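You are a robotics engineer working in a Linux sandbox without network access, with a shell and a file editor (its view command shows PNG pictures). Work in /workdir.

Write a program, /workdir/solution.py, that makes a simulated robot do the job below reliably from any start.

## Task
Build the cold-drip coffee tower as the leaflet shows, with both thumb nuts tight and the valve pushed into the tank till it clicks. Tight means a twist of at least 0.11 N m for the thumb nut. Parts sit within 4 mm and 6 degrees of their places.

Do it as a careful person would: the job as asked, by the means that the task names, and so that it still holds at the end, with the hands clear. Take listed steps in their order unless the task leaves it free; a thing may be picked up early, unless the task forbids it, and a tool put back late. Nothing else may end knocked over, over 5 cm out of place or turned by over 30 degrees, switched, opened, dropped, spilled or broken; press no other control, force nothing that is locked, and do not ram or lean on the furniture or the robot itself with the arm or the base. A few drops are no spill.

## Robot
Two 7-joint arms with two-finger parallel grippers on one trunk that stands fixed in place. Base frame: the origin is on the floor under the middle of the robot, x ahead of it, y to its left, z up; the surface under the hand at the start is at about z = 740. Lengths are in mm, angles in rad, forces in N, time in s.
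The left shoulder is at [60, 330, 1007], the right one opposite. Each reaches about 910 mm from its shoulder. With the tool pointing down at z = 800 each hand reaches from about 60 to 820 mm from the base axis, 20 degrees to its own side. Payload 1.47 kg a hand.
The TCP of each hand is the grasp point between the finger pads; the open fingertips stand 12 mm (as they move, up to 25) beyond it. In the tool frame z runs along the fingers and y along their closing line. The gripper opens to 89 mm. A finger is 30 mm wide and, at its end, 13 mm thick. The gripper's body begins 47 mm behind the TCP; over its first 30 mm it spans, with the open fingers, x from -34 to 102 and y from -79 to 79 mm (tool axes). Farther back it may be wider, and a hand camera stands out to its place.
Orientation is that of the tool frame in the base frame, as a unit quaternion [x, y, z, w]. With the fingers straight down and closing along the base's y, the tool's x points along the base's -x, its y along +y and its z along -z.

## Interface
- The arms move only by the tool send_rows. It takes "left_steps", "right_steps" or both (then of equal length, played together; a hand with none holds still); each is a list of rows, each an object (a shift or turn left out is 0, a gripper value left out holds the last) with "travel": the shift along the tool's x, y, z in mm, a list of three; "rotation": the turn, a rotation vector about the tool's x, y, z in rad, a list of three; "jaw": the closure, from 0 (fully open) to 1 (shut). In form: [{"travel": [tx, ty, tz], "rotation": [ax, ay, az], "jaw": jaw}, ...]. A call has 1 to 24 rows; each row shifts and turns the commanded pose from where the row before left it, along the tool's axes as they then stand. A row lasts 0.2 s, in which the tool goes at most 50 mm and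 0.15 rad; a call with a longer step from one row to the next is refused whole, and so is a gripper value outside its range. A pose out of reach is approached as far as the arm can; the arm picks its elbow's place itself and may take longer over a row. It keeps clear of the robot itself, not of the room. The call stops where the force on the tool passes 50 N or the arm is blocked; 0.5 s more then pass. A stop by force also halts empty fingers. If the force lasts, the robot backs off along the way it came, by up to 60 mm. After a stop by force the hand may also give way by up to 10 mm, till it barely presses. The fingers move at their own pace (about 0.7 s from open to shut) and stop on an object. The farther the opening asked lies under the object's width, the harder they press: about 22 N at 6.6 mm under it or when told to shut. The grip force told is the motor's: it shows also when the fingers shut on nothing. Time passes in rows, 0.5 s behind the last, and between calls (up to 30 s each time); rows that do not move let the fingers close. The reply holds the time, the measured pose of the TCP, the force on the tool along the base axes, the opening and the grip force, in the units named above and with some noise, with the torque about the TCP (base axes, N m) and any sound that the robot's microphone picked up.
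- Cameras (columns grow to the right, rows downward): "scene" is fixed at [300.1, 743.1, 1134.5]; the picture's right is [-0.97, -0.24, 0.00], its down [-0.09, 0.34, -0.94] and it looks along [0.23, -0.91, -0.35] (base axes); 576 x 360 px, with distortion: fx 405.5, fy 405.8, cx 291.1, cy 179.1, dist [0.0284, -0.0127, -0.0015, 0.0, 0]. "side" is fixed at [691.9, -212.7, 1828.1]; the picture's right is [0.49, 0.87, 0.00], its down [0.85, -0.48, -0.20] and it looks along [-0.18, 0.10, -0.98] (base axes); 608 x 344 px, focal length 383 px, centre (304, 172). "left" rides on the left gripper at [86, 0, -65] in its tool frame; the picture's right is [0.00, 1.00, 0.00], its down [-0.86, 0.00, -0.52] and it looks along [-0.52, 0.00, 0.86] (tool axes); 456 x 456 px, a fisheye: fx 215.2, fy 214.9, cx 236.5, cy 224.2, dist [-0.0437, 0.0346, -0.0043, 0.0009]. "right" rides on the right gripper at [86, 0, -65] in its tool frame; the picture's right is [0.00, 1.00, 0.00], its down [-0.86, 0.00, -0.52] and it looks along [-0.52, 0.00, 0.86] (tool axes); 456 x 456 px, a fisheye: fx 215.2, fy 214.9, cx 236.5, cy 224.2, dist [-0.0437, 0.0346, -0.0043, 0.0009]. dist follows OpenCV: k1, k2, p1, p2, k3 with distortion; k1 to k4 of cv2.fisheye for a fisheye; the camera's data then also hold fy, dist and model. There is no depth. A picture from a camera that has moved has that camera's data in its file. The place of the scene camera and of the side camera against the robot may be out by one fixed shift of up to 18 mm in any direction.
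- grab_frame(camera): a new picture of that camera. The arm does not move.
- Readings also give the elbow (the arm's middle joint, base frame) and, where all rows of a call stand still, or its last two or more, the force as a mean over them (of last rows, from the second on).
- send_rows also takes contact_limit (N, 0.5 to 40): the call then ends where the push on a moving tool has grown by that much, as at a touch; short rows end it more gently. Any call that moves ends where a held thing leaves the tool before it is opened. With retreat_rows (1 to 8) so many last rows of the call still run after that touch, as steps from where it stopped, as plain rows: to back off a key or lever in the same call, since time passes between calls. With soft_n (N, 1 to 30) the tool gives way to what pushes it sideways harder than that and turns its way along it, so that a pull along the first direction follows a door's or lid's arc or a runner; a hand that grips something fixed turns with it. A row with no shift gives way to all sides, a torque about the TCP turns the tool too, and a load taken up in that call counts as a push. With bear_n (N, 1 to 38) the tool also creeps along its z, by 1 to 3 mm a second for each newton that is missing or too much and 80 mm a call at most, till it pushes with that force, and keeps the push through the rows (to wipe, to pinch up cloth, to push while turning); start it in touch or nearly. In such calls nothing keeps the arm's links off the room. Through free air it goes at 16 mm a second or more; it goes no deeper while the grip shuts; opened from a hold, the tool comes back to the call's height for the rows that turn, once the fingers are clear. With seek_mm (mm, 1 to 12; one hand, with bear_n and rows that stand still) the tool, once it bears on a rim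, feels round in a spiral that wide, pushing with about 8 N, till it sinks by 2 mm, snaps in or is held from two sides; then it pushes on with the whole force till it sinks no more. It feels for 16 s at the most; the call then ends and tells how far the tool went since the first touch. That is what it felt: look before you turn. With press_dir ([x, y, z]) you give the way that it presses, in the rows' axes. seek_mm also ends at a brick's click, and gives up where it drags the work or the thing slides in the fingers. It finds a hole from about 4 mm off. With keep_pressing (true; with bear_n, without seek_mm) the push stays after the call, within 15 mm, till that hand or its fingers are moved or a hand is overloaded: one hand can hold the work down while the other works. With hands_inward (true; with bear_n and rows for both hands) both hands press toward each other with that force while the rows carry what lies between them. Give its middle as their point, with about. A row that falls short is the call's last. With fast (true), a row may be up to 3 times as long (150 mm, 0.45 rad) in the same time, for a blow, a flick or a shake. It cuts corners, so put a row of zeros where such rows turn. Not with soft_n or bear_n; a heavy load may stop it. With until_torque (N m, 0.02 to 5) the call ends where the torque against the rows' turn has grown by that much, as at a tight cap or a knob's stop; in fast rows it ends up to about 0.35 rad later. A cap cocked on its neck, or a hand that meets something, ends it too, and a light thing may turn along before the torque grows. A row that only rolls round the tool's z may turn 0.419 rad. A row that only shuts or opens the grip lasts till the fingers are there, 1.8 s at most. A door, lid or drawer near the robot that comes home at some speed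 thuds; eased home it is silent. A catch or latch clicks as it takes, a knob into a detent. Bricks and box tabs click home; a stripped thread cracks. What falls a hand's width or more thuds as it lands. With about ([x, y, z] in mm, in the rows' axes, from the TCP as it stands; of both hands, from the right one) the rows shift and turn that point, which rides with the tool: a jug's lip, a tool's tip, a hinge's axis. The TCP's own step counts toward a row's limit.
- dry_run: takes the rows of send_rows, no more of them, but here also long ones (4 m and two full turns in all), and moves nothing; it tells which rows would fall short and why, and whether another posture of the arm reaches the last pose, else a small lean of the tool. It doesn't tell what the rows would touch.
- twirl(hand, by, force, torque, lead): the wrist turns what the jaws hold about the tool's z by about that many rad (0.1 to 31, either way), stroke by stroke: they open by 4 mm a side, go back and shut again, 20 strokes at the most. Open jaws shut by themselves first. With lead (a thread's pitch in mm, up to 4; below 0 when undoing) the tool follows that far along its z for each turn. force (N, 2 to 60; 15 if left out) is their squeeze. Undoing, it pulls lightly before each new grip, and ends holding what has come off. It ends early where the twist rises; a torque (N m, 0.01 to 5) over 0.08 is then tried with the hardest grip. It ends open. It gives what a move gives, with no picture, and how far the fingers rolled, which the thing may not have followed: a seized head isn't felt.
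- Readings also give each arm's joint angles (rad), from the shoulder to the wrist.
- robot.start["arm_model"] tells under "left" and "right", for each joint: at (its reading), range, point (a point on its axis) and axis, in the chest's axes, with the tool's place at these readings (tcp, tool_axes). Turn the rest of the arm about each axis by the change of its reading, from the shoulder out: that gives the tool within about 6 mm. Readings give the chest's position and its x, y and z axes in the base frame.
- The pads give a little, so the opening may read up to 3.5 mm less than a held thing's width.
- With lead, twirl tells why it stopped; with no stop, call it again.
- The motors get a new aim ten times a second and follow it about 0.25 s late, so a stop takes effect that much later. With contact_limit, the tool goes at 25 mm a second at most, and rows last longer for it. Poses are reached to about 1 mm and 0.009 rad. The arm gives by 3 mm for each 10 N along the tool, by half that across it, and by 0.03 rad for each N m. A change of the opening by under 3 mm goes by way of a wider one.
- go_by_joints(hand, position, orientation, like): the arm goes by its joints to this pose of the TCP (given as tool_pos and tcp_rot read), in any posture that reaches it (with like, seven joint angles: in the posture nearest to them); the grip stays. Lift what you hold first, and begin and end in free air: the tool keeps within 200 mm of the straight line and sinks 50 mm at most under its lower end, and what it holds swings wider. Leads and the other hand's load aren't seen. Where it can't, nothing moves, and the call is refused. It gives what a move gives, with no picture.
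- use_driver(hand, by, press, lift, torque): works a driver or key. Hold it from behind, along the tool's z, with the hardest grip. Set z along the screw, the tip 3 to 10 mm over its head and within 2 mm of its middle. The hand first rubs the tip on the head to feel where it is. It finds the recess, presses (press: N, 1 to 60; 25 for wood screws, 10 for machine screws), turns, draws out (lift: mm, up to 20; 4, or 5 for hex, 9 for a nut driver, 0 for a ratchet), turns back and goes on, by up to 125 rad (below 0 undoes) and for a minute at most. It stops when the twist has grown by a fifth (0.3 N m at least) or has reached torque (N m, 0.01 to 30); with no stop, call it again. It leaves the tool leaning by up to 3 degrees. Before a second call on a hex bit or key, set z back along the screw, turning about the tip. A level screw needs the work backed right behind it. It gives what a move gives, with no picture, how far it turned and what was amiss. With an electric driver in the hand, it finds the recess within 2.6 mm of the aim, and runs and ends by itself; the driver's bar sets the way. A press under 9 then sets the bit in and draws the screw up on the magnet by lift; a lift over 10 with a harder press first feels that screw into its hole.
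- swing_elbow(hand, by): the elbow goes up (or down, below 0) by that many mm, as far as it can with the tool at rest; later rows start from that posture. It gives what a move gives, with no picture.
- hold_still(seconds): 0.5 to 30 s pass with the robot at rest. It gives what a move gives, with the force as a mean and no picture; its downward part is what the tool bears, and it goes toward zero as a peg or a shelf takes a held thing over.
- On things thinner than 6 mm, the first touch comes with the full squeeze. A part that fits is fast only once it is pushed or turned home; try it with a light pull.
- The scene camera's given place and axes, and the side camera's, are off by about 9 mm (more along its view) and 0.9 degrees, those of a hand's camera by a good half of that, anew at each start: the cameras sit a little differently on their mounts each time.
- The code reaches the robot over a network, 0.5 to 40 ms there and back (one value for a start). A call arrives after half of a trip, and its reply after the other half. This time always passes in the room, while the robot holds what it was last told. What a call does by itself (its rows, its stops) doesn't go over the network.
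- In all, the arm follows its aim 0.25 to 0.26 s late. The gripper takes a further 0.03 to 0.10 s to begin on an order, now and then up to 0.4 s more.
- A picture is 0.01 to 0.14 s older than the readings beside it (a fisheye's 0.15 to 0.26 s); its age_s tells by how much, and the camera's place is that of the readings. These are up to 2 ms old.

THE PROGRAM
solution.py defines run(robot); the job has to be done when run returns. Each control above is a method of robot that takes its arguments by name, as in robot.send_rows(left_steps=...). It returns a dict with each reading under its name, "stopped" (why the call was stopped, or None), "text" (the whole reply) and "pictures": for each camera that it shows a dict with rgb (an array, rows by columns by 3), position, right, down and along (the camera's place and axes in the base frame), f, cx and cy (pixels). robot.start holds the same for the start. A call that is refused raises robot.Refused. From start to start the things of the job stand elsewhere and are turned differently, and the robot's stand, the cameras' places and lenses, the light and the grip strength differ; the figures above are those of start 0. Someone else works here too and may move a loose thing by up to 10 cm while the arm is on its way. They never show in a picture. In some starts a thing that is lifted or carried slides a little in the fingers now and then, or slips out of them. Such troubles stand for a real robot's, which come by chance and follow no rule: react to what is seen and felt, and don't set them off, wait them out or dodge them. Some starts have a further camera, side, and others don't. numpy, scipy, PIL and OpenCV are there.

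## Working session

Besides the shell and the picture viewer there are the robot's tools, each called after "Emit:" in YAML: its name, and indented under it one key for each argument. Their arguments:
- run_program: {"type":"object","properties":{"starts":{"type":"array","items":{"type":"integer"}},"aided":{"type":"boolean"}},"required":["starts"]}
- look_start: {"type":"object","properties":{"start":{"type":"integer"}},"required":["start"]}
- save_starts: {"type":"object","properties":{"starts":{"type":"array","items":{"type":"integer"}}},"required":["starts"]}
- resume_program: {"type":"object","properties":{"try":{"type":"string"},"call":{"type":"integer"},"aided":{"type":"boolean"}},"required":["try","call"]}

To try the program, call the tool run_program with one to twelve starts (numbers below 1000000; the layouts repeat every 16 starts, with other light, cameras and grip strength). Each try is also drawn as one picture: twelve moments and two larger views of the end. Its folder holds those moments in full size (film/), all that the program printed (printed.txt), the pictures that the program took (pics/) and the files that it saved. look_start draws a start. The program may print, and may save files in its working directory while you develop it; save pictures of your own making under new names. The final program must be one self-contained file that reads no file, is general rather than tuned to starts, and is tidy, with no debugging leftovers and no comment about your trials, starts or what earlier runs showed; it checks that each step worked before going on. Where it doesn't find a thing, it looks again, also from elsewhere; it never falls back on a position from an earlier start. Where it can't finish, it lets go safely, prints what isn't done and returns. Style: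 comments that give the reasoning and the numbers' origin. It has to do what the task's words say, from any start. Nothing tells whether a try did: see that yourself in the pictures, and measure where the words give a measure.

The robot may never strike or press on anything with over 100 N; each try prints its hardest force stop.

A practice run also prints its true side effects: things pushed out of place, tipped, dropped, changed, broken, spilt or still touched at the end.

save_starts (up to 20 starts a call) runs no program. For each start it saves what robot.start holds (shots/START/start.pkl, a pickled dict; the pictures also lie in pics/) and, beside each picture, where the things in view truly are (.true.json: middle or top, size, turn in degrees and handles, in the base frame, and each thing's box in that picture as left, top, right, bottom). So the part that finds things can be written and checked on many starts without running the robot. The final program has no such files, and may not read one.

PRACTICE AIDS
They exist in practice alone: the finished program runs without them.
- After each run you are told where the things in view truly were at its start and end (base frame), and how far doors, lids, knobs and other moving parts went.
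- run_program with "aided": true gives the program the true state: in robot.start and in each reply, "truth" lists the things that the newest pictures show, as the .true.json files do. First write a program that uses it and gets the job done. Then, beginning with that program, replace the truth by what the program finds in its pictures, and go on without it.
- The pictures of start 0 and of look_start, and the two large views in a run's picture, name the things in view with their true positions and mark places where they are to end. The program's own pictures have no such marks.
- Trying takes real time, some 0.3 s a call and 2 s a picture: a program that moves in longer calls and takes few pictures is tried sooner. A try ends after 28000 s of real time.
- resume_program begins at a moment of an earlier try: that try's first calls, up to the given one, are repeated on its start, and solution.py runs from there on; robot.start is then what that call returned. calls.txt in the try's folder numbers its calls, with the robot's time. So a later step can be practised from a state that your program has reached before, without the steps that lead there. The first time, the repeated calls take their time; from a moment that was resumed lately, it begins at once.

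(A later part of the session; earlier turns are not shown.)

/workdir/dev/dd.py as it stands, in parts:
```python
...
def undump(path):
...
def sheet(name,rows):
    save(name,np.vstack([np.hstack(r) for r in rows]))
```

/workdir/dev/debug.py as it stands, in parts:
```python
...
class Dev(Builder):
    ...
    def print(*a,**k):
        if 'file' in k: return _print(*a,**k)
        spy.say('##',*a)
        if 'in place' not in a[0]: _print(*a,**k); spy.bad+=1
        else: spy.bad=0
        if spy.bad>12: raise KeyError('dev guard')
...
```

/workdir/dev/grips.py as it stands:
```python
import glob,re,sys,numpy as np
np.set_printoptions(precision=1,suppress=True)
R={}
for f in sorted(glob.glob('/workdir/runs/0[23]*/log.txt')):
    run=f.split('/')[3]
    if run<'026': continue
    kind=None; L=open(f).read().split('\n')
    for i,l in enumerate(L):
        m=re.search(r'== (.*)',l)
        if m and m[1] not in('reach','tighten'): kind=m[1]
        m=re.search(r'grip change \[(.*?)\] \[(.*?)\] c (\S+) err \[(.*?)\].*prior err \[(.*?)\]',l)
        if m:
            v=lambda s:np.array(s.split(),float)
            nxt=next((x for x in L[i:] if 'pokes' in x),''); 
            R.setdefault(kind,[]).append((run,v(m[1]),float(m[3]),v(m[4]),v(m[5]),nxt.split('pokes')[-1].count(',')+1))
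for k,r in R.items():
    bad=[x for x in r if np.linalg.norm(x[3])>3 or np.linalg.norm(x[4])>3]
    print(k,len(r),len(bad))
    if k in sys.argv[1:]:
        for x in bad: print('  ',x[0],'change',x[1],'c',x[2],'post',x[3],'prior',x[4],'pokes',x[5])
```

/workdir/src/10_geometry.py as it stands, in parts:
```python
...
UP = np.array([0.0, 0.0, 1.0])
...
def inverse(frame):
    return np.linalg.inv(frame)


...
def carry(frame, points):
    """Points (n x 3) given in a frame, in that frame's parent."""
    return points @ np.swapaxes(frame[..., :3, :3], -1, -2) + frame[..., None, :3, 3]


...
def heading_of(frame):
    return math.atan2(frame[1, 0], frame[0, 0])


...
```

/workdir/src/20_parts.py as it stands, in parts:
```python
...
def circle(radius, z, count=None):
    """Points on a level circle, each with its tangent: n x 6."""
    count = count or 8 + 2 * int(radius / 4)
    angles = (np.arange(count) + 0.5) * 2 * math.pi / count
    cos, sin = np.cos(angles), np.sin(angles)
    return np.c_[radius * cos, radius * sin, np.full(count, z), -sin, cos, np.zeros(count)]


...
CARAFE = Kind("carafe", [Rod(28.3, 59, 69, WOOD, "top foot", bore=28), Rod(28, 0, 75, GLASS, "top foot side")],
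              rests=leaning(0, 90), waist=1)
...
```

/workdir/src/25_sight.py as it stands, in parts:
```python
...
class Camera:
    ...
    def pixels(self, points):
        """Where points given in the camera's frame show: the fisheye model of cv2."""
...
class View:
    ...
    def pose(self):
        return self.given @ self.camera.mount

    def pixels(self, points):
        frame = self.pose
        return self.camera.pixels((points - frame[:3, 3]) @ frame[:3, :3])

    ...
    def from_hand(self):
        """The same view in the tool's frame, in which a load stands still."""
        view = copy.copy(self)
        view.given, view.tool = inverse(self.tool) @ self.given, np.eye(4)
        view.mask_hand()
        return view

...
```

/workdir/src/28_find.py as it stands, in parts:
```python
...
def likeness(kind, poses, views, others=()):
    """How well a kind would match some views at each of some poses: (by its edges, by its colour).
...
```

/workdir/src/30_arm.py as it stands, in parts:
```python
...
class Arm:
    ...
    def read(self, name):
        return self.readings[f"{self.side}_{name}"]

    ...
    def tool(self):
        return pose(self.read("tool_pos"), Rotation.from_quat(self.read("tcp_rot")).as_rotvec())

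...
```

```bash
cd /workdir; ls runs | tail -14; grep -v ' survey ' runs/037_*106*/log.txt | head -60 | cut -c1-420; echo; python dev/grips.py carafe 'water tank' 'drip spreader'
```

```text
036_start103
036_start106
037_start105
037_start106
037_start107
037_start110
037_start111
037_start112
037_start115
037_start117
037_start118
037_start120
037_start124
037_start125
24 40     elbow left [ 1.02 -1.23 -0.57  2.09 -0.64  2.12 -0.61] [-0.35 -0.74 -0.14  2.18 -0.09  1.69 -1.51] -> [-0.16 -0.76 -0.23  2.18 -0.16  1.71 -1.4 ] 1146.4 1252.3 plan 1259 tool [-0.2  0.3 -0.1] 1.8 s 
66 113     elbow right [-0.04  0.73  0.94  1.48 -0.6   1.24 -0.26] [ 0.61  0.52  0.02  1.49 -0.01  1.13 -0.6 ] -> [ 0.26  0.57  0.48  1.49 -0.28  1.15 -0.44] 1202.5 1233.1 plan 1234 tool [ 0.2 -0.2 -0.3] 1.2 s 
85 148     elbow left [-0.83  0.47  1.33  2.01 -0.53  1.07 -0.85] [ 0.34  0.14  0.02  2.04 -0.    0.96 -1.22] -> [-0.57  0.25  0.99  2.03 -0.26  0.98 -1.04] 1261.4 1283.3 plan 1289 tool [-0.5  0.1 -0.6] 1.1 s 
94 183     elbow right [-1.19 -1.09  0.92  2.12  1.07  1.77  1.65] [ 0.3  -0.4   0.07  2.23  0.23  1.13  2.31] -> [-0.2  -0.45  0.49  2.2   0.43  1.2   2.15] 1173.0 1288.8 plan 1297 tool [ 0.2 -0.5  0.3] 1.7 s 
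111 204   tower True 6  c 0.51 err [-0.7  0.7 -0. ] tilt 0/0 yaw 0.1 | host err [-0.7  0.7 -0. ] tilt 0/0 yaw 0.1
111 204 == reach
111 204 == carafe
120 218   confirm True 3 [(0.42, 0), (0.42, 0), (0.43, 0)] err [-0.5  0.7  0.5] tilt 0/0
120 218   grasp right slant -0 roll 0 hold [-0.   0.  58.6] cost -10.2 [-0.7  0.2  0.7  2.2 -0.2  0.8 -2.9]
125 228   held gap 55.2
134 243   grip change [2.6 0.  4.2] [ 0.  -2.7  0. ] c 0.32 err [-1.4  2.3  5.2] tilt 3/0 | prior err [0.4 0.4 9.4] tilt 0/0
134 243   tower True 3  c 0.31 err [-1.5  1.3  0. ] tilt 0/0 yaw 0.0 | host err [-1.5  1.3  0. ] tilt 0/0 yaw 0.0
403 505 ## Setback: the carafe stops 13 mm above its place.
403 505   set down [573.1 -45.  740. ]
406 510   grip change [-2.4  0.   4.1] [ 0.  -0.8  0. ] c 0.30 err [-0.7  1.4  0.9] tilt 1/1 | prior err [-2.3  2.9  5.2] tilt 0/1
409 518   let go: off plan [-0.4  1.2  1.2] pokes [28.7, 32.5, 28.9, 30.9, 28.8, 31.9, 28.4, 32.1, 28.0, 31.5, 28.2, 30.6, 28.0, 31.3, 28.2, 30.4, 27.6, 30.3, 28.0, 30.3, 27.6, 31.4, 31.4, 35.3, 27.6, 31.1, 27.4, 30.0, 27.6, 29.9, 27.5, 30.8, 27.5, 29.6, 27.4, 29.7, 27.6, 29.6, 27.4, 29.7, 27.3, 30.5, 27.4, 29.4, 27.5, 30.0, 27.5, 30.5, 27.7, 31.0, 27.6, 30.5, 27.4, 29.8, 27.5, 31.0, 27.4, 29.9, 27.4, 30.4, 27.6, 29.
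431 551   tower True 6  c 0.51 err [0.3 0.6 0. ] tilt 0/0 yaw 0.1 | host err [0.3 0.6 0. ] tilt 0/0 yaw 0.1
431 551 == carafe
440 565   confirm False 3 [(0.22, 0)] err [-0.9 -0.   0.5] tilt 0/0
440 565 ## Looking for the carafe again.
458 592   found again carafe [574. -45. 777.] err [-0.4  0.2  0.5] tilt 0/0
458 592   grasp right slant -0 roll 0 hold [-0.   0.  58.6] cost -7.6 [ 0.7  0.3 -0.2  1.8  0.1  1.   2.4]
463 602   held gap 54.9
472 618   grip change [0. 0. 0.] [0. 0. 0.] c 0.20 err [0.2 0.  6.6] tilt 0/0 | prior err [0.2 0.  6.6] tilt 0/0
472 618   tower True 3  c 0.34 err [ 1.  -0.5  0. ] tilt 0/0 yaw 0.2 | host err [ 1.  -0.5  0. ] tilt 0/0 yaw 0.2
781 918 ## Setback: the carafe stops 18 mm above its place.
781 918   set down [573.1 -45.  740. ]
784 923   grip change [4.3 0.  8.4] [-0.  -1.2 -0. ] c 0.00 err [ 1.2 -2.8  3.7] tilt 1/9 | prior err [ 0.1  1.4 12.1] tilt 0/9
786 927   let go: off plan [0.8 0.4 6.8] pokes [32.9, 36.7, 33.1, 36.4, 33.0, 35.9, 33.3, 36.0, 33.2, 35.2, 33.1, 36.3, 33.1, 36.0, 33.2, 34.5, 33.0, 36.0, 33.0, 35.6, 33.2, 36.6, 33.3, 36.1, 33.0, 36.3, 33.1, 35.8, 33.2, 35.6, 33.2, 35.6, 33.1, 35.2, 33.2, 36.8, 33.0, 35.8, 33.1, 37.2, 33.0, 35.5, 34.8, 38.8, 37.2, 40.6, 37.4, 39.9, 32.8, 35.2, 33.2, 36.0, 33.0, 35.6, 33.1, 35.5, 33.5, 37.0, 32.7, 35.3, 33.0, 35.9, 
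807 954   tower True 6  c 0.51 err [0.2 0.6 0. ] tilt 0/0 yaw 0.3 | host err [0.2 0.6 0. ] tilt 0/0 yaw 0.3
807 954 == carafe
816 969   confirm False 3 [] err [-0.9 -6.   0.5] tilt 0/0
816 969   stray carafe err [-0.9 -6.   0.5] tilt 0/0
816 969 ## Looking for the carafe again.
834 995   found again carafe [574. -39. 777.] err [-0.2  0.2  0.5] tilt 0/0
843 1010   confirm True 3 [(0.38, 0), (0.39, 0), (0.36, 0)] err [-0.6 -0.5  0.5] tilt 0/0
843 1010   grasp right slant -0 roll 0 hold [-0.   0.  58.6] cost -8.3 [ 0.9  0.6 -0.5  1.5  0.3  1.   1.2]
848 1019   held gap 55.4
857 1032   grip change [0. 0. 0.] [0. 0. 0.] c 0.29 err [-0.5  0.8  2.5] tilt 0/0 | prior err [-0.5  0.8  2.5] tilt 0/0
857 1032   tower True 3  c 0.29 err [ 0.9 -0.3  0. ] tilt 0/0 yaw 0.2 | host err [ 0.9 -0.3  0. ] tilt 0/0 yaw 0.2
864 1044   let go: off plan [0.2 0.2 3.3] pokes [28.8, 32.1, 25.3]
875 1061   tower True 3  c 0.38 err [ 0.8 -0.6  0. ] tilt 0/0 yaw 0.0 | host err [ 0.8 -0.6  0. ] tilt 0/0 yaw 0.0
875 1061   seat c 0.41 err [ 0.4 -0.2  0.7] tilt 0/0 z 22.2 cpu 82
875 1061 ## The carafe is in place.
875 1061 == reach
875 1061 == oak shelf
878 1075     elbow right [ 1.11 -1.29 -0.56  2.08 -0.68  2.18 -0.54] [-0.35 -0.74 -0.14  2.18 -0.09  1.69 -1.51] -> [-0.18 -0.76 -0.23  2.17 -0.16  1.71 -1.42] 1129.2 1255.1 plan 1259 tool [ 0.1 -0.1  0.5] 1.8 s 
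880 1080     elbow left [-0.54  0.52  0.89  2.08 -0.56  0.8  -0.87] [ 0.26  0.34  0.04  2.11 -0.02  0.69 -1.25] -> [-0.21  0.39  0.53  2.1  -0.29  0.73 -1.06] 1244.3 1260.4 plan 1266 tool [-0.1 -0.2  0.2] 1.1 s 
888 1089   confirm True 3 [(0.41, 0), (0.43, 0), (0.41, 0)] err [0.6 0.4 0.5] tilt 0/0 yaw -0.0
888 1089   grasp left slant -0 roll 0 hold [-16.    0.   15.7] cost -8.8 [-0.4  0.4  0.6  2.1 -0.3  0.7 -1.9]
893 1098   held gap 58.0
902 1113   grip change [0. 0. 0.] [0. 0. 0.] c 0.34 err [-0.1  0.4  3.9] tilt 0/4 yaw -0.5 | prior err [-0.1  0.4  3.9] tilt 0/4 yaw -0.5
902 1113   tower True 3  c 0.40 err [1.  0.6 0. ] tilt 0/0 yaw 0.2 | host err [1.  0.6 0. ] tilt 0/0 yaw 0.2
921 1139   let go: off plan [ 0.1 -0.5  2.7] pokes [231.2, 234.0, 227.4, 230.0, 203.4, 207.4, 165.1, 168.6, 137.7]
932 1152   tower True 3  c 0.36 err [1.6 0.1 0. ] tilt 0/0 yaw 0.3 | host err [1.6 0.1 0. ] tilt 0/0 yaw 0.3
932 1152   seat c 0.37 err [ 0.6 -0.   0.6] tilt 0/0 yaw 0.1 z 135.1 cpu 91
932 1152 ## The oak shelf is in place.
932 1152 == grounds chamber
942 1173   confirm True 3 [(0.42, 71), (0.42, 71), (0.24, 49), (0.41, 71), (0.33, 106)] err [ 0.2 -0.5  1.7] tilt 71/72
942 1173   grasp right slant -30 roll 0 hold [-6.9  0.  68.7] cost -9.5 [-0.4  1.  -0.3  1.1  0.7  1.7 -1.5]

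carafe 55 6
   026_start29 change [-5.4  0.  14.8] c 0.42 post [ 0.4  0.1 -0.5] prior [ 0.4  5.4 14.4] pokes 1
   030_start65 change [-3.7 -0.1  2.6] c 0.4 post [ 2.  -2.9 -0.5] prior [-0.2  1.1 -0.1] pokes 1
   037_start106 change [2.6 0.  4.2] c 0.32 post [-1.4  2.3  5.2] prior [0.4 0.4 9.4] pokes 134
   037_start106 change [-2.4  0.   4.1] c 0.3 post [-0.7  1.4  0.9] prior [-2.3  2.9  5.2] pokes 134
   037_start106 change [0. 0. 0.] c 0.2 post [0.2 0.  6.6] prior [0.2 0.  6.6] pokes 154
   037_start106 change [4.3 0.  8.4] c 0.0 post [ 1.2 -2.8  3.7] prior [ 0.1  1.4 12.1] pokes 154
oak shelf 50 7
grounds chamber 49 2
filter disc 49 5
drip spreader 54 5
   026_start29 change [ 0.6  0.4 -6.4] c 0.19 post [ 0.8 -0.4  1.7] prior [ 0.1 -0.2 -4.8] pokes 86
   030_start74 change [-2.   0.1 -6.4] c 0.07 post [ 0.1 -1.9 -4.4] prior [ -0.    0.2 -10.9] pokes 1
   030_start74 change [ 0.2 -0.  -9.7] c 0.0 post [-1.6 -1.4 -1.5] prior [ -1.8  -1.6 -11.2] pokes 1
   031_start80 change [-1.5  0.  -2.6] c 0.18 post [ 0.2  1.8 -1. ] prior [ 0.2  0.3 -3.6] pokes 3
   031_start85 change [-0.6  0.2 -2.2] c 0.08 post [ 0.8 -0.2 -3.9] prior [ 0.2  0.  -6.1] pokes 1
black shelf 62 8
thumb nut 111 7
water tank 44 1
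   031_start80 change [0.8 0.4 3.6] c 0.07 post [-3.  -0.3  7.6] prior [-3.9  1.3 10.9] pokes 109
drip valve 45 4
tank lid 44 2
```

```bash
cd /workdir; grep -n "def measure_grip" -A48 src/28_find.py; grep -v ' survey ' runs/037_*115*/log.txt | tail -50 | cut -c1-260
```

```text
291:def measure_grip(kind, grip, views):
292-    """A load's pose in the tool frame, from views in that frame and the pose that it last had.
293-
294-    The pads centre it between them, but it can slide in their plane and turn about their closing line.
295-    """
296-    random, pads = np.random.default_rng(1), np.array([0.0, 0.0, 10.0])
297-    slides = random.normal(0, [5, 5, 0.1], (900, 3)) * np.c_[np.ones((900, 2)), np.arange(900) % 3 == 0]
298-    # Its weight may also draw it down its own axis, as far as its waist is long.
299-    axis = np.array([grip[0, 2], grip[2, 2], 0])
300-    drawn = np.outer(np.linspace(0, -min(30, 2 * kind.waist.half[2] + 3), 300), axis)
301-    slides = np.vstack([slides, random.normal(drawn, [2, 2, 0])])
302-    # Of two poses that match alike, the one that has moved less is taken. Flat pads resist a turn, and nothing
303-    # pulls sideways; the thinner a load is, the less its picture can say against that.
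304-    weights = 0.003 * np.array([axis, np.cross(axis, UP) * (1 + 45 / kind.width), 200 * UP]).T
305-    for spread in (1.5, 0.7, 0.3, 0.0):
306-        poses = pose(pads + slides[:, :2] @ np.eye(3)[::2]) @ pitch(slides[:, 2]) @ pose(-pads) @ grip
307-        marks = likeness(kind, poses, views)[0] - np.linalg.norm(slides @ weights, axis=1)
308-        order = np.argsort(-marks)[:12]
309-        scatter = random.normal(0, spread, (8, len(order), 3)) * [1, 1, 0.5 / kind.size]
310-        slides = np.vstack([slides[order], *(slides[order] + scatter)])
311-    load = Thing(kind, poses[order[0]])
312-    fit([load], views, (), (1, 0.3, 1, 0.005, 0.005, 0.005), reaches=(1.5, 1, 0.7))
313-    # From its one place the camera is sure of a direction to 2 mm, but of a distance only to 4 or worse. So a
314-    # shift along the line of sight counts for little, and for least where the load's weight can't have caused it.
315-    shifts = carry(load.pose, kind.skin) - carry(grip, kind.skin)
316-    sight = unit(load.middle - views[0].pose[:3, 3])
317-    doubt = 0.95 - 0.2 * (sight @ grip[:3, 2]) ** 2
318-    return load.pose if np.mean(np.sum(shifts ** 2, 1) - doubt * (shifts @ sight) ** 2) > 2.1 ** 2 else grip
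4 8     elbow right [ 0.39 -0.92 -0.49  2.16 -0.4   1.82 -1.07] [-0.35 -0.74 -0.14  2.18 -0.09  1.69 -1.51] -> [-0.12 -0.77 -0.26  2.18 -0.19  1.71 -1.38] 1223.1 1253.1 plan 1259 tool [-0.1  0.3 -0.2] 1.3 s 
25 41     elbow left [ 1.33 -1.41 -0.51  2.05 -0.73  2.33 -0.36] [-0.35 -0.74 -0.14  2.18 -0.09  1.69 -1.51] -> [-0.11 -0.76 -0.27  2.17 -0.18  1.72 -1.38] 1100.7 1256.5 plan 1259 tool [-0.4 -0.2 -0.3] 2.0 s 
67 117     elbow right [-0.89  0.4   1.48  2.13 -0.48  1.03 -0.35] [ 0.48  0.06  0.    2.15 -0.    0.94 -0.71] -> [-0.78  0.2   1.3   2.14 -0.23  0.96 -0.53] 1273.7 1289.5 plan 1297 tool [-0.3  0.1  0.1] 1.0 s 
94 188     elbow right [-1.24 -1.22  0.78  2.25  1.04  1.89  1.54] [ 0.15 -0.59  0.11  2.36  0.27  1.2   2.24] -> [-0.13 -0.62  0.31  2.35  0.41  1.25  2.12] 1144.6 1275.1 plan 1280 tool [ 0.1 -0.4  0. ] 1.7 s 
111 208   tower True 6  c 0.51 err [-1.   0.4  0. ] tilt 0/0 yaw -0.2 | host err [-1.   0.4  0. ] tilt 0/0 yaw -0.2
111 208 == reach
111 208 == carafe
115 224     elbow left [-1.18 -1.14  1.93  1.24  0.88  1.27 -1.74] [ 1.28  0.76  0.02  1.27 -0.24  1.06 -1.22] -> [-1.52 -0.81  2.67  1.28  0.17  1.06 -1.42] 1116.2 1177.7 plan 1184 tool [0.4 0.1 0.3] 1.4 s 
117 225   confirm True 1 [(0.36, 12), (0.36, 12)] err [ 1.   1.4 -1.1] tilt 12/12
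117 225   grasp left slant -0 roll 0 hold [-0.   0.  58.6] cost -10.5 [-1.5 -0.8  2.7  1.3  0.2  1.1 -1.4]
117 225     astray left [-1.52 -0.81  2.66  1.28  0.17  1.06 -1.42] [ 1.29  0.76  0.02  1.27 -0.25  1.07 -1.17] 9.3
117 225 ## Setback: there is no free way for the arm.
119 227     astray left [-1.52 -0.81  2.66  1.28  0.17  1.06 -1.42] [-0.35 -0.74 -0.14  2.18 -0.09  1.69 -1.51] 994.0
119 227 ## Setback: there is no free way for the arm.
121 229     astray left [-1.52 -0.81  2.66  1.28  0.17  1.06 -1.42] [-0.35 -0.74 -0.14  2.18 -0.09  1.69 -1.51] 994.0
121 229 ## Setback: there is no free way for the arm.
123 230     astray left [-1.52 -0.81  2.66  1.28  0.17  1.06 -1.42] [-0.35 -0.74 -0.14  2.18 -0.09  1.69 -1.51] 994.0
123 230 ## Setback: there is no free way for the arm.
125 232     astray left [-1.52 -0.81  2.66  1.28  0.17  1.06 -1.42] [-0.35 -0.74 -0.14  2.18 -0.09  1.69 -1.51] 994.0
125 232 ## Setback: there is no free way for the arm.
127 234     astray left [-1.52 -0.81  2.66  1.28  0.17  1.06 -1.42] [-0.35 -0.74 -0.14  2.18 -0.09  1.69 -1.51] 994.0
127 234 ## Setback: there is no free way for the arm.
129 236     astray left [-1.52 -0.81  2.66  1.28  0.17  1.06 -1.42] [-0.35 -0.74 -0.14  2.18 -0.09  1.69 -1.51] 994.0
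129 236 ## Setback: there is no free way for the arm.
131 238     astray left [-1.52 -0.81  2.66  1.28  0.17  1.06 -1.42] [-0.35 -0.74 -0.14  2.18 -0.09  1.69 -1.51] 994.0
131 238 ## Setback: there is no free way for the arm.
133 240     astray left [-1.52 -0.81  2.66  1.28  0.17  1.06 -1.42] [-0.35 -0.74 -0.14  2.18 -0.09  1.69 -1.51] 994.0
133 240 ## Setback: there is no free way for the arm.
133 240 ## Giving up: the same step has failed again and again
133 240 Traceback (most recent call last):
  File "solution.py", line 2350, in run
    else: b.build()
          ~~~~~~~^^
  File "solution.py", line 1825, in build
    self.persist(self.carry_out, step)
    ~~~~~~~~~~~~^^^^^^^^^^^^^^^^^^^^^^
  File "solution.py", line 1847, in persist
    raise Setback("the same step has failed again and again")
<run_path>.Setback: the same step has failed again and again

135 242     astray left [-1.52 -0.81  2.66  1.28  0.17  1.06 -1.42] [-0.35 -0.74 -0.14  2.18 -0.09  1.69 -1.51] 994.0
135 242 ## The left hand can't be taken out of the way: there is no free way for the arm.
135 242 ## Not done: carafe, oak shelf, grounds chamber, filter disc, drip spreader, black shelf, thumb nut, thumb nut, water tank, drip valve, tank lid.
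```

```bash
cd /workdir; cat dev/dd.py; ls runs/037_start106/*grip* | head; cat src/25_sight.py
```

```text
"loads dumps of the dev build"
exec(open('/workdir/dev/t14.py').read().split("if __name__")[0])
def undump(path):
    d=pickle.load(open(path if path[0]=='/' else '/workdir/runs/'+path,'rb')); cams={}; views=[]
    for r in d['views']:
        p=dict(r['pic']); p['rgb']=cv2.imdecode(p['rgb'],1)
        cam=cams.setdefault(r['side'],Camera(p))
        if r['white'] is not None: cam.mount,cam.white=r['mount'],r['white']
        v=View(cam,p,r['tool'],r['gap']); v.truth=r['truth']; v.side=r['side']; v.load=r['load'] and Thing(NAMES[r['load'][0]],r['load'][1]); views.append(v)
    for v in views: v.develop(v.load)
    things=[Thing(NAMES[n],p) for n,p in d['things'] if n]
    return d,views,things
def sheet(name,rows):
    save(name,np.vstack([np.hstack(r) for r in rows]))
runs/037_start106/d004_grip.pkl
runs/037_start106/d006_grip.pkl
runs/037_start106/d010_grip.pkl
runs/037_start106/d012_grip.pkl
runs/037_start106/d017_grip.pkl
runs/037_start106/d021_grip.pkl
runs/037_start106/d025_grip.pkl
runs/037_start106/d029_grip.pkl
runs/037_start106/d033_grip.pkl
runs/037_start106/d037_grip.pkl


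# ------------------------------------------------------------------ pictures

CLIPPED = 250       # from this value on, a colour channel may have run into the top of its range


class Camera:
    """A hand camera: its lens, how it really sits on its mount, and its colour cast."""

    def __init__(self, picture):
        self.focal = np.array([picture["f"], picture["fy"]], np.float32)
        self.centre = np.array([picture["cx"], picture["cy"]], np.float32)
        self.bend = [float(k) for k in picture["dist"][::-1]] + [1.0]
        self.mount = np.eye(4)      # from the given pose to the true one
        self.white = None           # the table's colour as this camera shows it

    def pixels(self, points):
        """Where points given in the camera's frame show: the fisheye model of cv2."""
        points = points.astype(np.float32)
        across = np.hypot(points[..., 0], points[..., 1]) + 1e-6
        angle = np.minimum(np.arctan2(across, points[..., 2]), 1.5)
        scale = 0.0
        for k in self.bend:
            scale = scale * angle * angle + k
        return points[..., :2] * (scale * angle / across)[..., None] * self.focal + self.centre

    def rays(self, pixels):
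        flat = (pixels - self.centre) / self.focal
        angle = bent = np.linalg.norm(flat, axis=1)
        for _ in range(8):
            angle = bent / np.polyval(self.bend, angle ** 2)
        return np.c_[unit(flat) * np.sin(angle)[:, None], np.cos(angle)]

    def calibrate(self, views):
        """Finds the mount's error from features that several views share, and the colour cast.

        The rays to one feature from two places must lie in one plane with those places.
        """
        sift, matcher, found = cv2.SIFT_create(contrastThreshold=0.015), cv2.BFMatcher(), []
        for view in views:
            grey = cv2.resize(cv2.cvtColor(view.rgb, cv2.COLOR_RGB2GRAY), None, fx=1.5, fy=1.5)
            free = cv2.erode(view.free.astype(np.uint8), np.ones((7, 7)))
            keys, looks = sift.detectAndCompute(grey, cv2.resize(free, grey.shape[::-1]))
            # SIFT counts from a corner a quarter of a pixel off; resizing counts from the picture's edge.
            found.append((self.rays((np.array([key.pt for key in keys]) + 0.25) / 1.5 - 0.5), looks))
        pairs = np.array([(i, j, *found[i][0][best.queryIdx], *found[j][0][best.trainIdx])
                          for i in range(len(views)) for j in range(i) if apart(views[i].given, views[j].given) > 30
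                          for best, second in matcher.knnMatch(found[i][1], found[j][1], k=2)
                          if best.distance < 0.7 * second.distance])
        first, second = pairs[:, :2].astype(int).T
        given = np.array([view.given for view in views])

        def misses(error):
            poses = given @ pose(error[:3], error[3:] / 200)
            a = np.einsum("nij,nj->ni", poses[first, :3, :3], pairs[:, 2:5])
            b = np.einsum("nij,nj->ni", poses[second, :3, :3], pairs[:, 5:])
            base = poses[first, :3, 3] - poses[second, :3, 3]
            spread = np.linalg.norm(np.hstack([np.cross(a, base), np.cross(b, base)]), axis=1)
            return np.append(self.focal[0] * np.sum(np.cross(a, b) * base, 1) / spread, error / 30)

        error = np.zeros(6)
        for tolerance in (3, 1, 0.3):
            error = least_squares(misses, error, loss="cauchy", f_scale=tolerance).x
        self.mount = pose(error[:3], error[3:] / 200)
        # The lit table top is the brightest large surface under the hands.
        table = np.mgrid[420:760:10, -600:500:10, TABLE:TABLE + 1].reshape(3, -1).T
        colours = np.vstack([view.rgb[rows[free], columns[free]] for view in views
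                             for rows, columns, free in [view.cells(table)]]).astype(float)
        self.white = np.median(colours[colours.sum(1) >= np.percentile(colours.sum(1), 70)], axis=0)
        if self.white.max() >= CLIPPED:
            # In overexposed pictures the boards, the bluest surface, tell it: they show about 0.6 of its red, green
            # and blue.
            colours = colours[colours.max(1) < CLIPPED]
            blueness = colours[:, 2] / (colours[:, 0] + 5)
            self.white = np.median(colours[blueness >= np.percentile(blueness, 70)], axis=0) / [0.57, 0.61, 0.655]


class View:
    """One picture from a hand camera."""

    def __init__(self, camera, picture, tool, gap):
        self.camera, self.rgb = camera, picture["rgb"]
        axes = Rotation.from_matrix(np.array([picture["right"], picture["down"], picture["along"]]).T)
        self.given = pose(picture["position"], axes.as_rotvec())
        self.tool, self.gap = tool, gap
        self.mask_hand()
        self.colours = self.grain = None

    @property
    def pose(self):
        return self.given @ self.camera.mount

    def pixels(self, points):
        frame = self.pose
        return self.camera.pixels((points - frame[:3, 3]) @ frame[:3, :3])

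    def blot(self, mask, points):
        """Clears a mask over a convex body, and a pixel beyond."""
        hull = cv2.convexHull(self.pixels(points).round().astype(np.int32))
        cv2.polylines(cv2.fillConvexPoly(mask, hull, 0), [hull], True, 0, 2)

    def mask_hand(self, load=None):
        """Marks as free what is neither beyond the lens's rim nor behind the hand or its load (tool frame)."""
        free = np.zeros(self.rgb.shape[:2], np.uint8)
        cv2.circle(free, tuple(int(c) for c in self.camera.centre), int(1.055 * self.camera.focal[0]), 1, -1)
        bodies = [carry(load.pose, solid.skin) for solid in load.kind.solids] if load else []
        for corners in hand_outline(self.gap) + bodies:
            self.blot(free, carry(self.tool, corners))
        free[[0, 1, -2, -1]] = free[:, [0, 1, -2, -1]] = 0
        self.free = free > 0

    def from_hand(self):
        """The same view in the tool's frame, in which a load stands still."""
        view = copy.copy(self)
        view.given, view.tool = inverse(self.tool) @ self.given, np.eye(4)
        view.mask_hand()
        return view

    def develop(self, load=None):
        """Works out the maps of colours and of edge directions, once the camera is calibrated."""
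        self.mask_hand(load)
        picture = (self.rgb / self.camera.white).astype(np.float32)
        # Nothing here is blue and bright, so a clipped channel is at least as strong as the others.
        picture = cv2.GaussianBlur(np.where(self.rgb < CLIPPED, picture, picture.max(2, keepdims=True)), None, 0.7)
        # Edges are kept as doubled angles, so that their sign is of no account; from 2 % a pixel on they count alike.
        dx, dy = (cv2.Sobel(np.log(picture + 0.08), -1, *order, scale=1 / 8) for order in ((1, 0), (0, 1)))
        xx, yy, xy = (cv2.GaussianBlur(product.mean(2), None, 0.6) for product in (dx * dx, dy * dy, dx * dy))
        norm = cv2.dilate(xx + yy, np.ones((5, 5))) + 0.02 ** 2
        self.grain = (127 * np.dstack([yy - xx, -2 * xy]) / norm[..., None]).astype(np.int8)
        red, green, blue = np.moveaxis(picture + 1e-3, 2, 0)
        # In units of the table's colour the hue is about 0.3 for brass, 0.57 for wood and 0.95 for red.
        warmth, hue = 1 - blue / red, (red - green) / np.maximum(red - blue, 1e-3)
        plain, busy = (red > 0.42) & (np.abs(warmth) < 0.1), cv2.blur(xx + yy, (3, 3)) > 0.03 ** 2
        self.colours = (BRASS * ((warmth > 0.15) & (hue < 0.46)) + RED * ((warmth > 0.3) & (hue > 0.76))
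                        + WOOD * ((warmth > 0.22) & (np.abs(hue - 0.61) < 0.15))
                        + DARK * ((red < 0.43) & (warmth < 0.15)) + SLATE * ((red > 0.33) & (warmth < -0.08))
                        + PAPER * plain + PALE * (busy & (red > 0.35) & (warmth < 0.1))).astype(np.uint8)

    def cells(self, points):
        """The rows and columns at which points show, and whether the picture is free there."""
        columns, rows = np.moveaxis(np.clip(self.pixels(points) + 0.5, 0, len(self.rgb) - 1).astype(np.intp), -1, 0)
        return rows, columns, self.free[rows, columns]

    def unexplained(self, things):
        """The free part of the picture, less what some things fill; a board's top is left, for what lies on it."""
        open_ = self.free.astype(np.uint8)
        for thing in things:
            for solid in thing.kind.solids:
                if solid.colour == SLATE and solid is thing.kind.key:
                    corners = solid.centre + solid.half * [[-1, -1, 1], [1, -1, 1], [1, 1, 1], [-1, 1, 1]]
                    rim = np.linspace(corners, np.roll(corners, -1, 0), 8).swapaxes(0, 1).reshape(-1, 3)
                    cv2.polylines(open_, [self.pixels(carry(thing.pose, rim)).round().astype(np.int32)], True, 0, 7)
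                elif solid.colour != GLASS and thing.kind is not SHELF_BOARD:
                    self.blot(open_, carry(thing.pose, solid.skin))
        return open_

    def unhidden(self, points, things):
        """Which of some points (n x 3) none of the things hides."""
        eye, clear = self.pose[:3, 3], np.ones(len(points), bool)
        for thing in in_the_way(things, eye, points):
            back = inverse(thing.pose)
            clear &= ~thing.kind.hides(carry(back, points), carry(back, eye[None]))
        return clear

    def edges_of(self, kind, frame, others, reach):
        """Looks for a thing's edges within reach mm of where they should show.

        Returns for each point that should show: the point, the direction in which it was sought,
        how far along that the edge lies (99 for none), and the pixels that a millimetre makes there.
        """
        eye = self.pose[:3, 3]
        local_eye = carry(inverse(frame), eye[None])
        outline, shown = (part[0] for part in kind.outline(local_eye[None]))
        points, tangents = carry(frame, outline[:, :3]), outline[:, 3:] @ frame[:3, :3].T
        shown = shown & ~kind.hides(outline[:, :3], local_eye) & self.unhidden(points, others)
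        points, tangents = points[shown], unit(tangents[shown])
        normals = unit(np.cross(points - eye, tangents))
        scale = self.camera.focal[0] / np.linalg.norm(points - eye, axis=1)
        steps = np.maximum(reach, 1.6 / scale)[:, None] * np.linspace(-1.25, 1.25, 21)
        # Three profiles side by side, a pixel apart, are averaged against the grain.
        aside = tangents[:, None] / scale[:, None, None] * np.array([-1, 0, 1])[:, None, None, None]
        samples = points[:, None] + steps[..., None] * normals[:, None] + aside
        free = self.cells(samples[1, :, 4:17:6])[2].all(1)
        if not free.any():
            return points[free], normals[free], scale[free], scale[free]
        pixels = self.pixels(samples[:, free]).astype(np.float32)
        picture = self.rgb.astype(np.float32)
        profile = sum(cv2.remap(picture, row, None, cv2.INTER_CUBIC) for row in pixels) / 3
        points, normals, scale, steps = points[free], normals[free], scale[free], steps[free]
        stride = steps[:, 1] - steps[:, 0]
        slope = np.linalg.norm(profile[:, 2:] - profile[:, :-2], axis=2) / (2 * stride * scale)[:, None]
        slope /= profile.mean((1, 2))[:, None] + 10
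        before, here, after = slope[:, :-2], slope[:, 1:-1], slope[:, 2:]
        # A faint edge close by beats a strong one farther off; under 2 % a pixel is grain or shadow.
        merit = np.sqrt(here) * ((here >= before) & (here > after) & (here > 0.02))
        merit *= np.exp(-1.2 * np.linspace(-1, 1, 17) ** 2)
        each, best = np.arange(len(merit)), merit.argmax(1)
        fine = ((after - before) / (2 * (2 * here - before - after) + 1e-9))[each, best]
        return points, normals, np.where(merit[each, best] > 0, steps[each, best + 2] + fine * stride, 99.0), scale


def in_the_way(things, eye, points):
    """Those things that come near the lines of sight from an eye to some points."""
    if not len(points):
        return []
    middle = points.mean(0)
    spread, way = np.linalg.norm(points - middle, axis=1).max(), middle - eye
    return [thing for thing in things for away in [thing.middle - eye]
            if np.linalg.norm(away - np.clip(away @ way / (way @ way), 0, 1) * way) < thing.kind.size + spread]
```

```bash
cd /workdir; sed -n 1,135p src/28_find.py
```

```text
# ------------------------------------------------------------------ finding things

GRID = 4        # mm between the places at which things are sought
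SURE = 0.25     # the certainty from which on a thing counts as seen, where nothing matches it better
CLEAR = 0.32    # the certainty that clutter doesn't reach, so that there is no need to look further


def likeness(kind, poses, views, others=()):
    """How well a kind would match some views at each of some poses: (by its edges, by its colour).

    Both are 1 at the best, and about 0 on bare table or in clutter.
    """
    totals = np.zeros((4, len(poses)))
    turns = np.swapaxes(poses[:, :3, :3], 1, 2)
    spots, normals = kind.spots[:, :3], kind.spots[:, 3:]
    for view in views:
        eyes = (view.pose[:3, 3] - poses[:, :3, 3])[:, None] @ poses[:, :3, :3]
        outline, shown = kind.outline(eyes)
        count = outline.shape[1]
        local = np.hstack([outline[..., :3], np.broadcast_to(spots, (len(poses),) + spots.shape)])
        points = carry(poses, local)
        rows, columns, seen = view.cells(points)
        seen &= np.hstack([shown, np.sum(unit(eyes - spots) * normals, -1) > 0.3]) & ~kind.hides(local, eyes)
        if others:
            seen &= view.unhidden(points.reshape(-1, 3), others).reshape(seen.shape)
        ahead = points[:, :count] + outline[..., 3:] @ turns
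        u, v = np.moveaxis(view.pixels(ahead) - view.pixels(points[:, :count]), -1, 0)
        grain = view.grain[rows[:, :count], columns[:, :count]]
        along = (grain[..., 0] * (u * u - v * v) + grain[..., 1] * 2 * u * v) / (127 * (u * u + v * v) + 1e-6)
        coloured = view.colours[rows[:, count:], columns[:, count:]] & kind.key.colour > 0
        totals += [(along * seen[:, :count]).sum(1), seen[:, :count].sum(1),
                   (coloured & seen[:, count:]).sum(1), seen[:, count:].sum(1)]
    # A pose of which little can be seen must not win on a few lucky points.
    return totals[0] / (totals[1] + 0.3 * count), totals[2] / (totals[3] + 0.2 * len(spots))


def best_views(thing, views, others, least=0.0):
    """The seven views that show most of a thing, and from nearest by."""
    others = [other for other in others if other is not thing]
    points = carry(thing.pose, thing.kind.skin[::max(1, len(thing.kind.skin) // 24)]) + 2 * UP
    worth = [np.mean(view.cells(points)[2] & view.unhidden(points, others)) ** 2
             / np.linalg.norm(view.pose[:3, 3] - thing.middle) for view in views]
    return [views[i] for i in np.argsort(worth)[::-1][:7] if worth[i] > least]


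def at_rest(kind, spots, others):
    """The poses of a kind that rests at some spots: (x and y of its key, heading, height over the table,
    lean about its x, lean about its y).

    A round thing that is down at the table takes the height of a board under it, and tips where its foot
    overhangs the edge.
    """
    poses = spin(spots[:, 2]) @ pose(turn=np.c_[spots[:, 4:], 0 * spots[:, 0]])
    poses[:, :2, 3] = spots[:, :2] - carry(poses, kind.key.centre[None])[:, 0, :2]
    skin = carry(poses, kind.skin)
    poses[:, 2, 3] = TABLE + spots[:, 3] - skin[..., 2].min(1)
    lowest = skin[..., 2] < skin[..., 2].min(1, keepdims=True) + 0.1
    foot = (np.hypot(*kind.skin[:, :2].T) * lowest).max(1) * (np.abs(np.sin(spots[:, 4])) < 1e-3)
    for under in (other for other in others if kind.round and other.kind in PLATFORMS and spots[:, 3].mean() < 8):
        step, middles = 2 * under.kind.key.half[2], carry(poses, kind.middle[None])[:, 0] * [1, 1, 0] + TABLE * UP
        probes = carry(inverse(under.pose), middles[:, None] + [[0, 0, 0], [1, 0, 0], [0, 1, 0]])
        out, *beside = under.kind.key.sideways(probes).T
        poses[out < 0, 2, 3] += step
        tips = (out >= 0) & (out < foot - 1) & (step < foot)
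        if tips.any():
            away = unit(np.c_[beside[0] - out, beside[1] - out, 0 * out][tips])
            slant = np.arctan2(step - 0.5, (out + 0.9 * foot)[tips])
            toes = middles[tips] + foot[tips, None] * away
            poses[tips] = pose(toes, np.cross(UP, away) * slant[:, None]) @ pose(-toes) @ poses[tips]
    return poses


def agreement(kind, views, others, area, floor=0.0):
    """Level layers of a grid over an area (least and greatest x, y), at the heights where a kind's key
    can be over some floor. Yields each layer's points, and how far the views agree on the key's colour at them.
    """
    grid = np.moveaxis(np.mgrid[area[0]:area[2]:GRID, area[1]:area[3]:GRID, 0:1][..., 0], 0, -1)
    unknown = [view.unexplained(others) for view in views]
    key = kind.key.centre + (0 if kind.round else kind.key.half * UP)
    heights = carry(at_rest(kind, kind.rests, ()), key[None])[:, 0, 2] + floor
    for z in heights[np.unique(heights // 12, return_index=True)[1]] + 4 * kind.round * (not floor):
        points = grid + z * UP
        votes, weights = np.zeros(grid.shape[:2]), 1e-5
        for view, open_ in zip(views, unknown):
            rows, columns, _ = view.cells(points)
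            weight = open_[rows, columns] / np.sum((points - view.pose[:3, 3]) ** 2, axis=-1)
            votes, weights = votes + weight * (view.colours[rows, columns] & kind.key.colour > 0), weights + weight
        yield points, votes / weights


def round_hints(kind, views, others, area, floor=0.0):
    """Spots of the colour of a round kind's key, the strongest first."""
    spots, hints = [], []
    for points, share in agreement(kind, views, others, area, floor):
        share = cv2.GaussianBlur(share ** 2, None, 0.75 * kind.key.half[0] / GRID)
        peaks = (share == cv2.dilate(share, np.ones((7, 7)))) & (share > 5e-4)
        spots += zip(share[peaks], points[peaks, :2])
    spots.sort(key=lambda spot: -spot[0])
    for strength, place in spots:
        if strength > 0.15 * spots[0][0] and all(np.linalg.norm(place - hint[:2]) > 9 for hint in hints):
            hints.append(np.r_[place, 0, floor, 0, 0])
    return hints


def square_hints(kind, views, others, area):
    """Middles and headings of patches that have a box's colour, the best fitting in size first."""
    boxes = []
    for points, share in agreement(kind, views, others, area):
        patches = (cv2.blur(share, (3, 3)) > 0.55).astype(np.uint8)
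        for contour in cv2.findContours(patches, cv2.RETR_EXTERNAL, cv2.CHAIN_APPROX_NONE)[0]:
            place, sides, angle = cv2.minAreaRect(points[contour[:, 0, 1], contour[:, 0, 0], :2].astype(np.float32))
            misfit = np.abs(np.log((np.sort(sides)[::-1] + GRID) / (2 * kind.key.half[:2]))).sum()
            heading = math.radians(angle + 90 * (sides[0] < sides[1])) % math.pi - math.pi     # a leaflet faces us
            boxes += [(misfit, *place, heading + turn, 0, 0, 0) for turn in (0, math.pi)[:1 + (kind is GLASS_BOARD)]]
    return [np.array(box[1:]) for box in sorted(boxes) if box[0] < min(1.5, min(boxes)[0] + 0.4)]


def breed(kind, spots, spread, views, others):
    """The best pose from among some spots: the likeliest are kept, and new ones scattered ever closer to them.

    spread tells for each of a spot's numbers how far it is scattered at first.
    """
    random = np.random.default_rng(1)
    for share in (1.0, 0.5, 0.25, 0.0):
        poses = at_rest(kind, spots, others)
        edges, colour = likeness(kind, poses, views[:5])
        order = np.argsort(-edges - 0.15 * np.minimum(colour / kind.tinge, 1.0 if kind.round else 2.0))[:len(spread)]
        spots = np.vstack([spots[order], *(spots[order] + random.normal(0, share * spread, (6,) + spread.shape))])
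    return poses[order[0]], edges[order[0]]


def resting_poses(kind, hint, views, others, propped):
    """The best pose near a hint, and how well its edges match, for each way in which a kind rests.
```

```bash
cd /workdir; cat dev/t14.py | head -40; export OMP_NUM_THREADS=1 OPENBLAS_NUM_THREADS=1; cat > /tmp/g106.py <<'E'
exec(open('/workdir/dev/dd.py').read())
rows=[]
for f in ['037_start106/d004_grip.pkl','037_start106/d010_grip.pkl','037_start106/d017_grip.pkl']:
    d,views,things=undump(f); v=views[0]; L=v.load
    t=[t for t in v.truth if t['name']=='small carafe'][0]
    true=inverse(v.tool)@pose(np.array(t['centre'])-37.5*UP)@pose(turn=UP*heading_of(v.tool@L.pose))
    vs=[x.from_hand() for x in views]
    P=L.pose@pose(np.outer(np.arange(3,-14,-1),UP))
    e,c=likeness(CARAFE,P,vs)
    print(f,(inverse(L.pose)@true)[:3,3]); print(np.round(e,2).tolist()); print(np.round(c,2).tolist())
    im=cv2.resize(v.rgb[150:456,80:390],None,fx=2,fy=2,interpolation=cv2.INTER_CUBIC)
    im2=im.copy()
    for G,col in((L.pose,(255,0,0)),(true,(0,255,0))):
        for p in vs[0].pixels(carry(G,CARAFE.edges[:,:3])): cv2.circle(im2,(int((p[0]-80)*2+.5),int((p[1]-150)*2+.5)),2,col,-1)
    rows.append([im,im2])
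sheet('g106.png',[[r[0] for r in rows],[r[1] for r in rows]])
E
timeout 300 python /tmp/g106.py; ls -t view | head -2
```

```text
exec(open('/workdir/dev/data.py').read())
def err(th,T):
    c=[x for x in T if x.kind is th.kind]; 
    if not c: return 999,0,None
    if th.kind.round:
        # truth gives the middle of the bounding box
        p=carry(th.pose,th.kind.skin); m=th.middle
        t=min(c,key=lambda x:np.linalg.norm(m-x.t['centre'])); return np.linalg.norm(m-t.t['centre']),lean_of(th.pose)-t.t['tilt'],t
    t=c[0]; d=np.degrees(heading_of(th.pose)-heading_of(t.pose)); per=360 if th.kind in(GLASS_BOARD,LEAFLET) else 180
    return apart(th.pose,t.pose),(d+per/2)%per-per/2,t
def draw(v,things,target,half=60,size=240):
    c=v.pose[:3,3]; a=unit(target-c); r=unit(np.cross(a,UP+[1e-3,0,0])); d=np.cross(a,r); D=np.linalg.norm(target-c)
    g=(np.arange(size)-size/2+.5)*2*half/size
    uv=v.pixels(target+g[None,:,None]*r+g[:,None,None]*d).astype(np.float32); im=cv2.remap(np.clip(v.rgb/v.camera.white*200,0,255).astype(np.uint8),uv,None,cv2.INTER_CUBIC)
    for th in things:
        e=carry(inverse(th.pose),c[None]); o,sh=th.kind.outline(e[None]); ok=sh[0]&~th.kind.hides(o[0,:,:3],e)
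        for p in carry(th.pose,o[0,ok,:3])-c:
            p=p*D/(p@a); cv2.circle(im,(int((p@r/half+1)*size/2),int((p@d/half+1)*size/2)),1,(0,255,0),-1)
    return im
if __name__=='__main__':
  for i in map(int,sys.argv[1:]):
    f=SURVEYS[i]; cams,views=load(f); T=true_things(views); found=[]; area=(240,-720,960,640); out=[]
    if f.split('/')[3][-2:] in ('20','28'): views=views[:18]
    for k in (GLASS_BOARD,SHELF_BOARD,STAND,OAK_SHELF,BLACK_SHELF,LEAFLET,TRAY,VALVE,NUT,NUT,CHAMBER,CARAFE,TANK,LID,SPREADER,FILTER):
        t0=time.time(); log.clear(); 
        th=find(k,[v for v in views if v.tag=='high' or k.round],found,area if k.round else (area[0],-720,1000,720))
        if not th: out.append((k.name,f,0,0,999,0,0,0,9)); continue
        found.append(th); c=[m for m,x in log if x is th][0]; col=likeness(k,th.pose[None],best_views(th,views,found),found[:-1])[1][0]
        false=max([0]+[m for m,x in log if err(x,T)[0]>40])
        out.append((k.name,f,time.time()-t0,c,*err(th,T)[:2],false,col,max([0]+[m/c for m,x in log if err(x,T)[0]<40 and abs(err(x,T)[1])>10])))
        if k is SHELF_BOARD:
            P=np.vstack([carry(t.pose,t.kind.skin) for t in found]); area=(P[:,0].min()-50,P[:,1].min()-130,P[:,0].max()+130,P[:,1].max()+130)
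    pickle.dump(out,open(f'/tmp/ev{i}.pkl','wb'))
037_start106/d004_grip.pkl [-0.04 -0.28 -5.  ]
[0.12, 0.11, 0.14, 0.16, 0.18, 0.16, 0.15, 0.16, 0.18, 0.17, 0.16, 0.15, 0.18, 0.2, 0.2, 0.15, 0.12]
[0.0, 0.0, 0.0, 0.0, 0.25, 0.25, 0.25, 0.25, 0.25, 0.75, 0.75, 0.75, 0.75, 0.75, 0.5, 0.5, 0.5]
037_start106/d010_grip.pkl [-0.7  -0.12  0.21]
[0.13, 0.16, 0.16, 0.17, 0.14, 0.13, 0.12, 0.15, 0.15, 0.14, 0.14, 0.12, 0.1, 0.1, 0.08, 0.07, 0.09]
[0.25, 0.25, 0.25, 0.38, 0.5, 0.5, 0.62, 0.75, 0.5, 0.5, 0.5, 0.5, 0.38, 0.25, 0.25, 0.12, 0.0]
037_start106/d017_grip.pkl [-0.67 -0.06 -0.1 ]
[0.09, 0.11, 0.13, 0.16, 0.16, 0.2, 0.18, 0.16, 0.11, 0.1, 0.08, 0.09, 0.11, 0.12, 0.1, 0.08, 0.07]
[0.25, 0.38, 0.75, 0.75, 0.75, 0.75, 0.75, 0.75, 0.75, 0.5, 0.5, 0.38, 0.0, 0.0, 0.0, 0.0, 0.0]
g106.png.png
a.png
```

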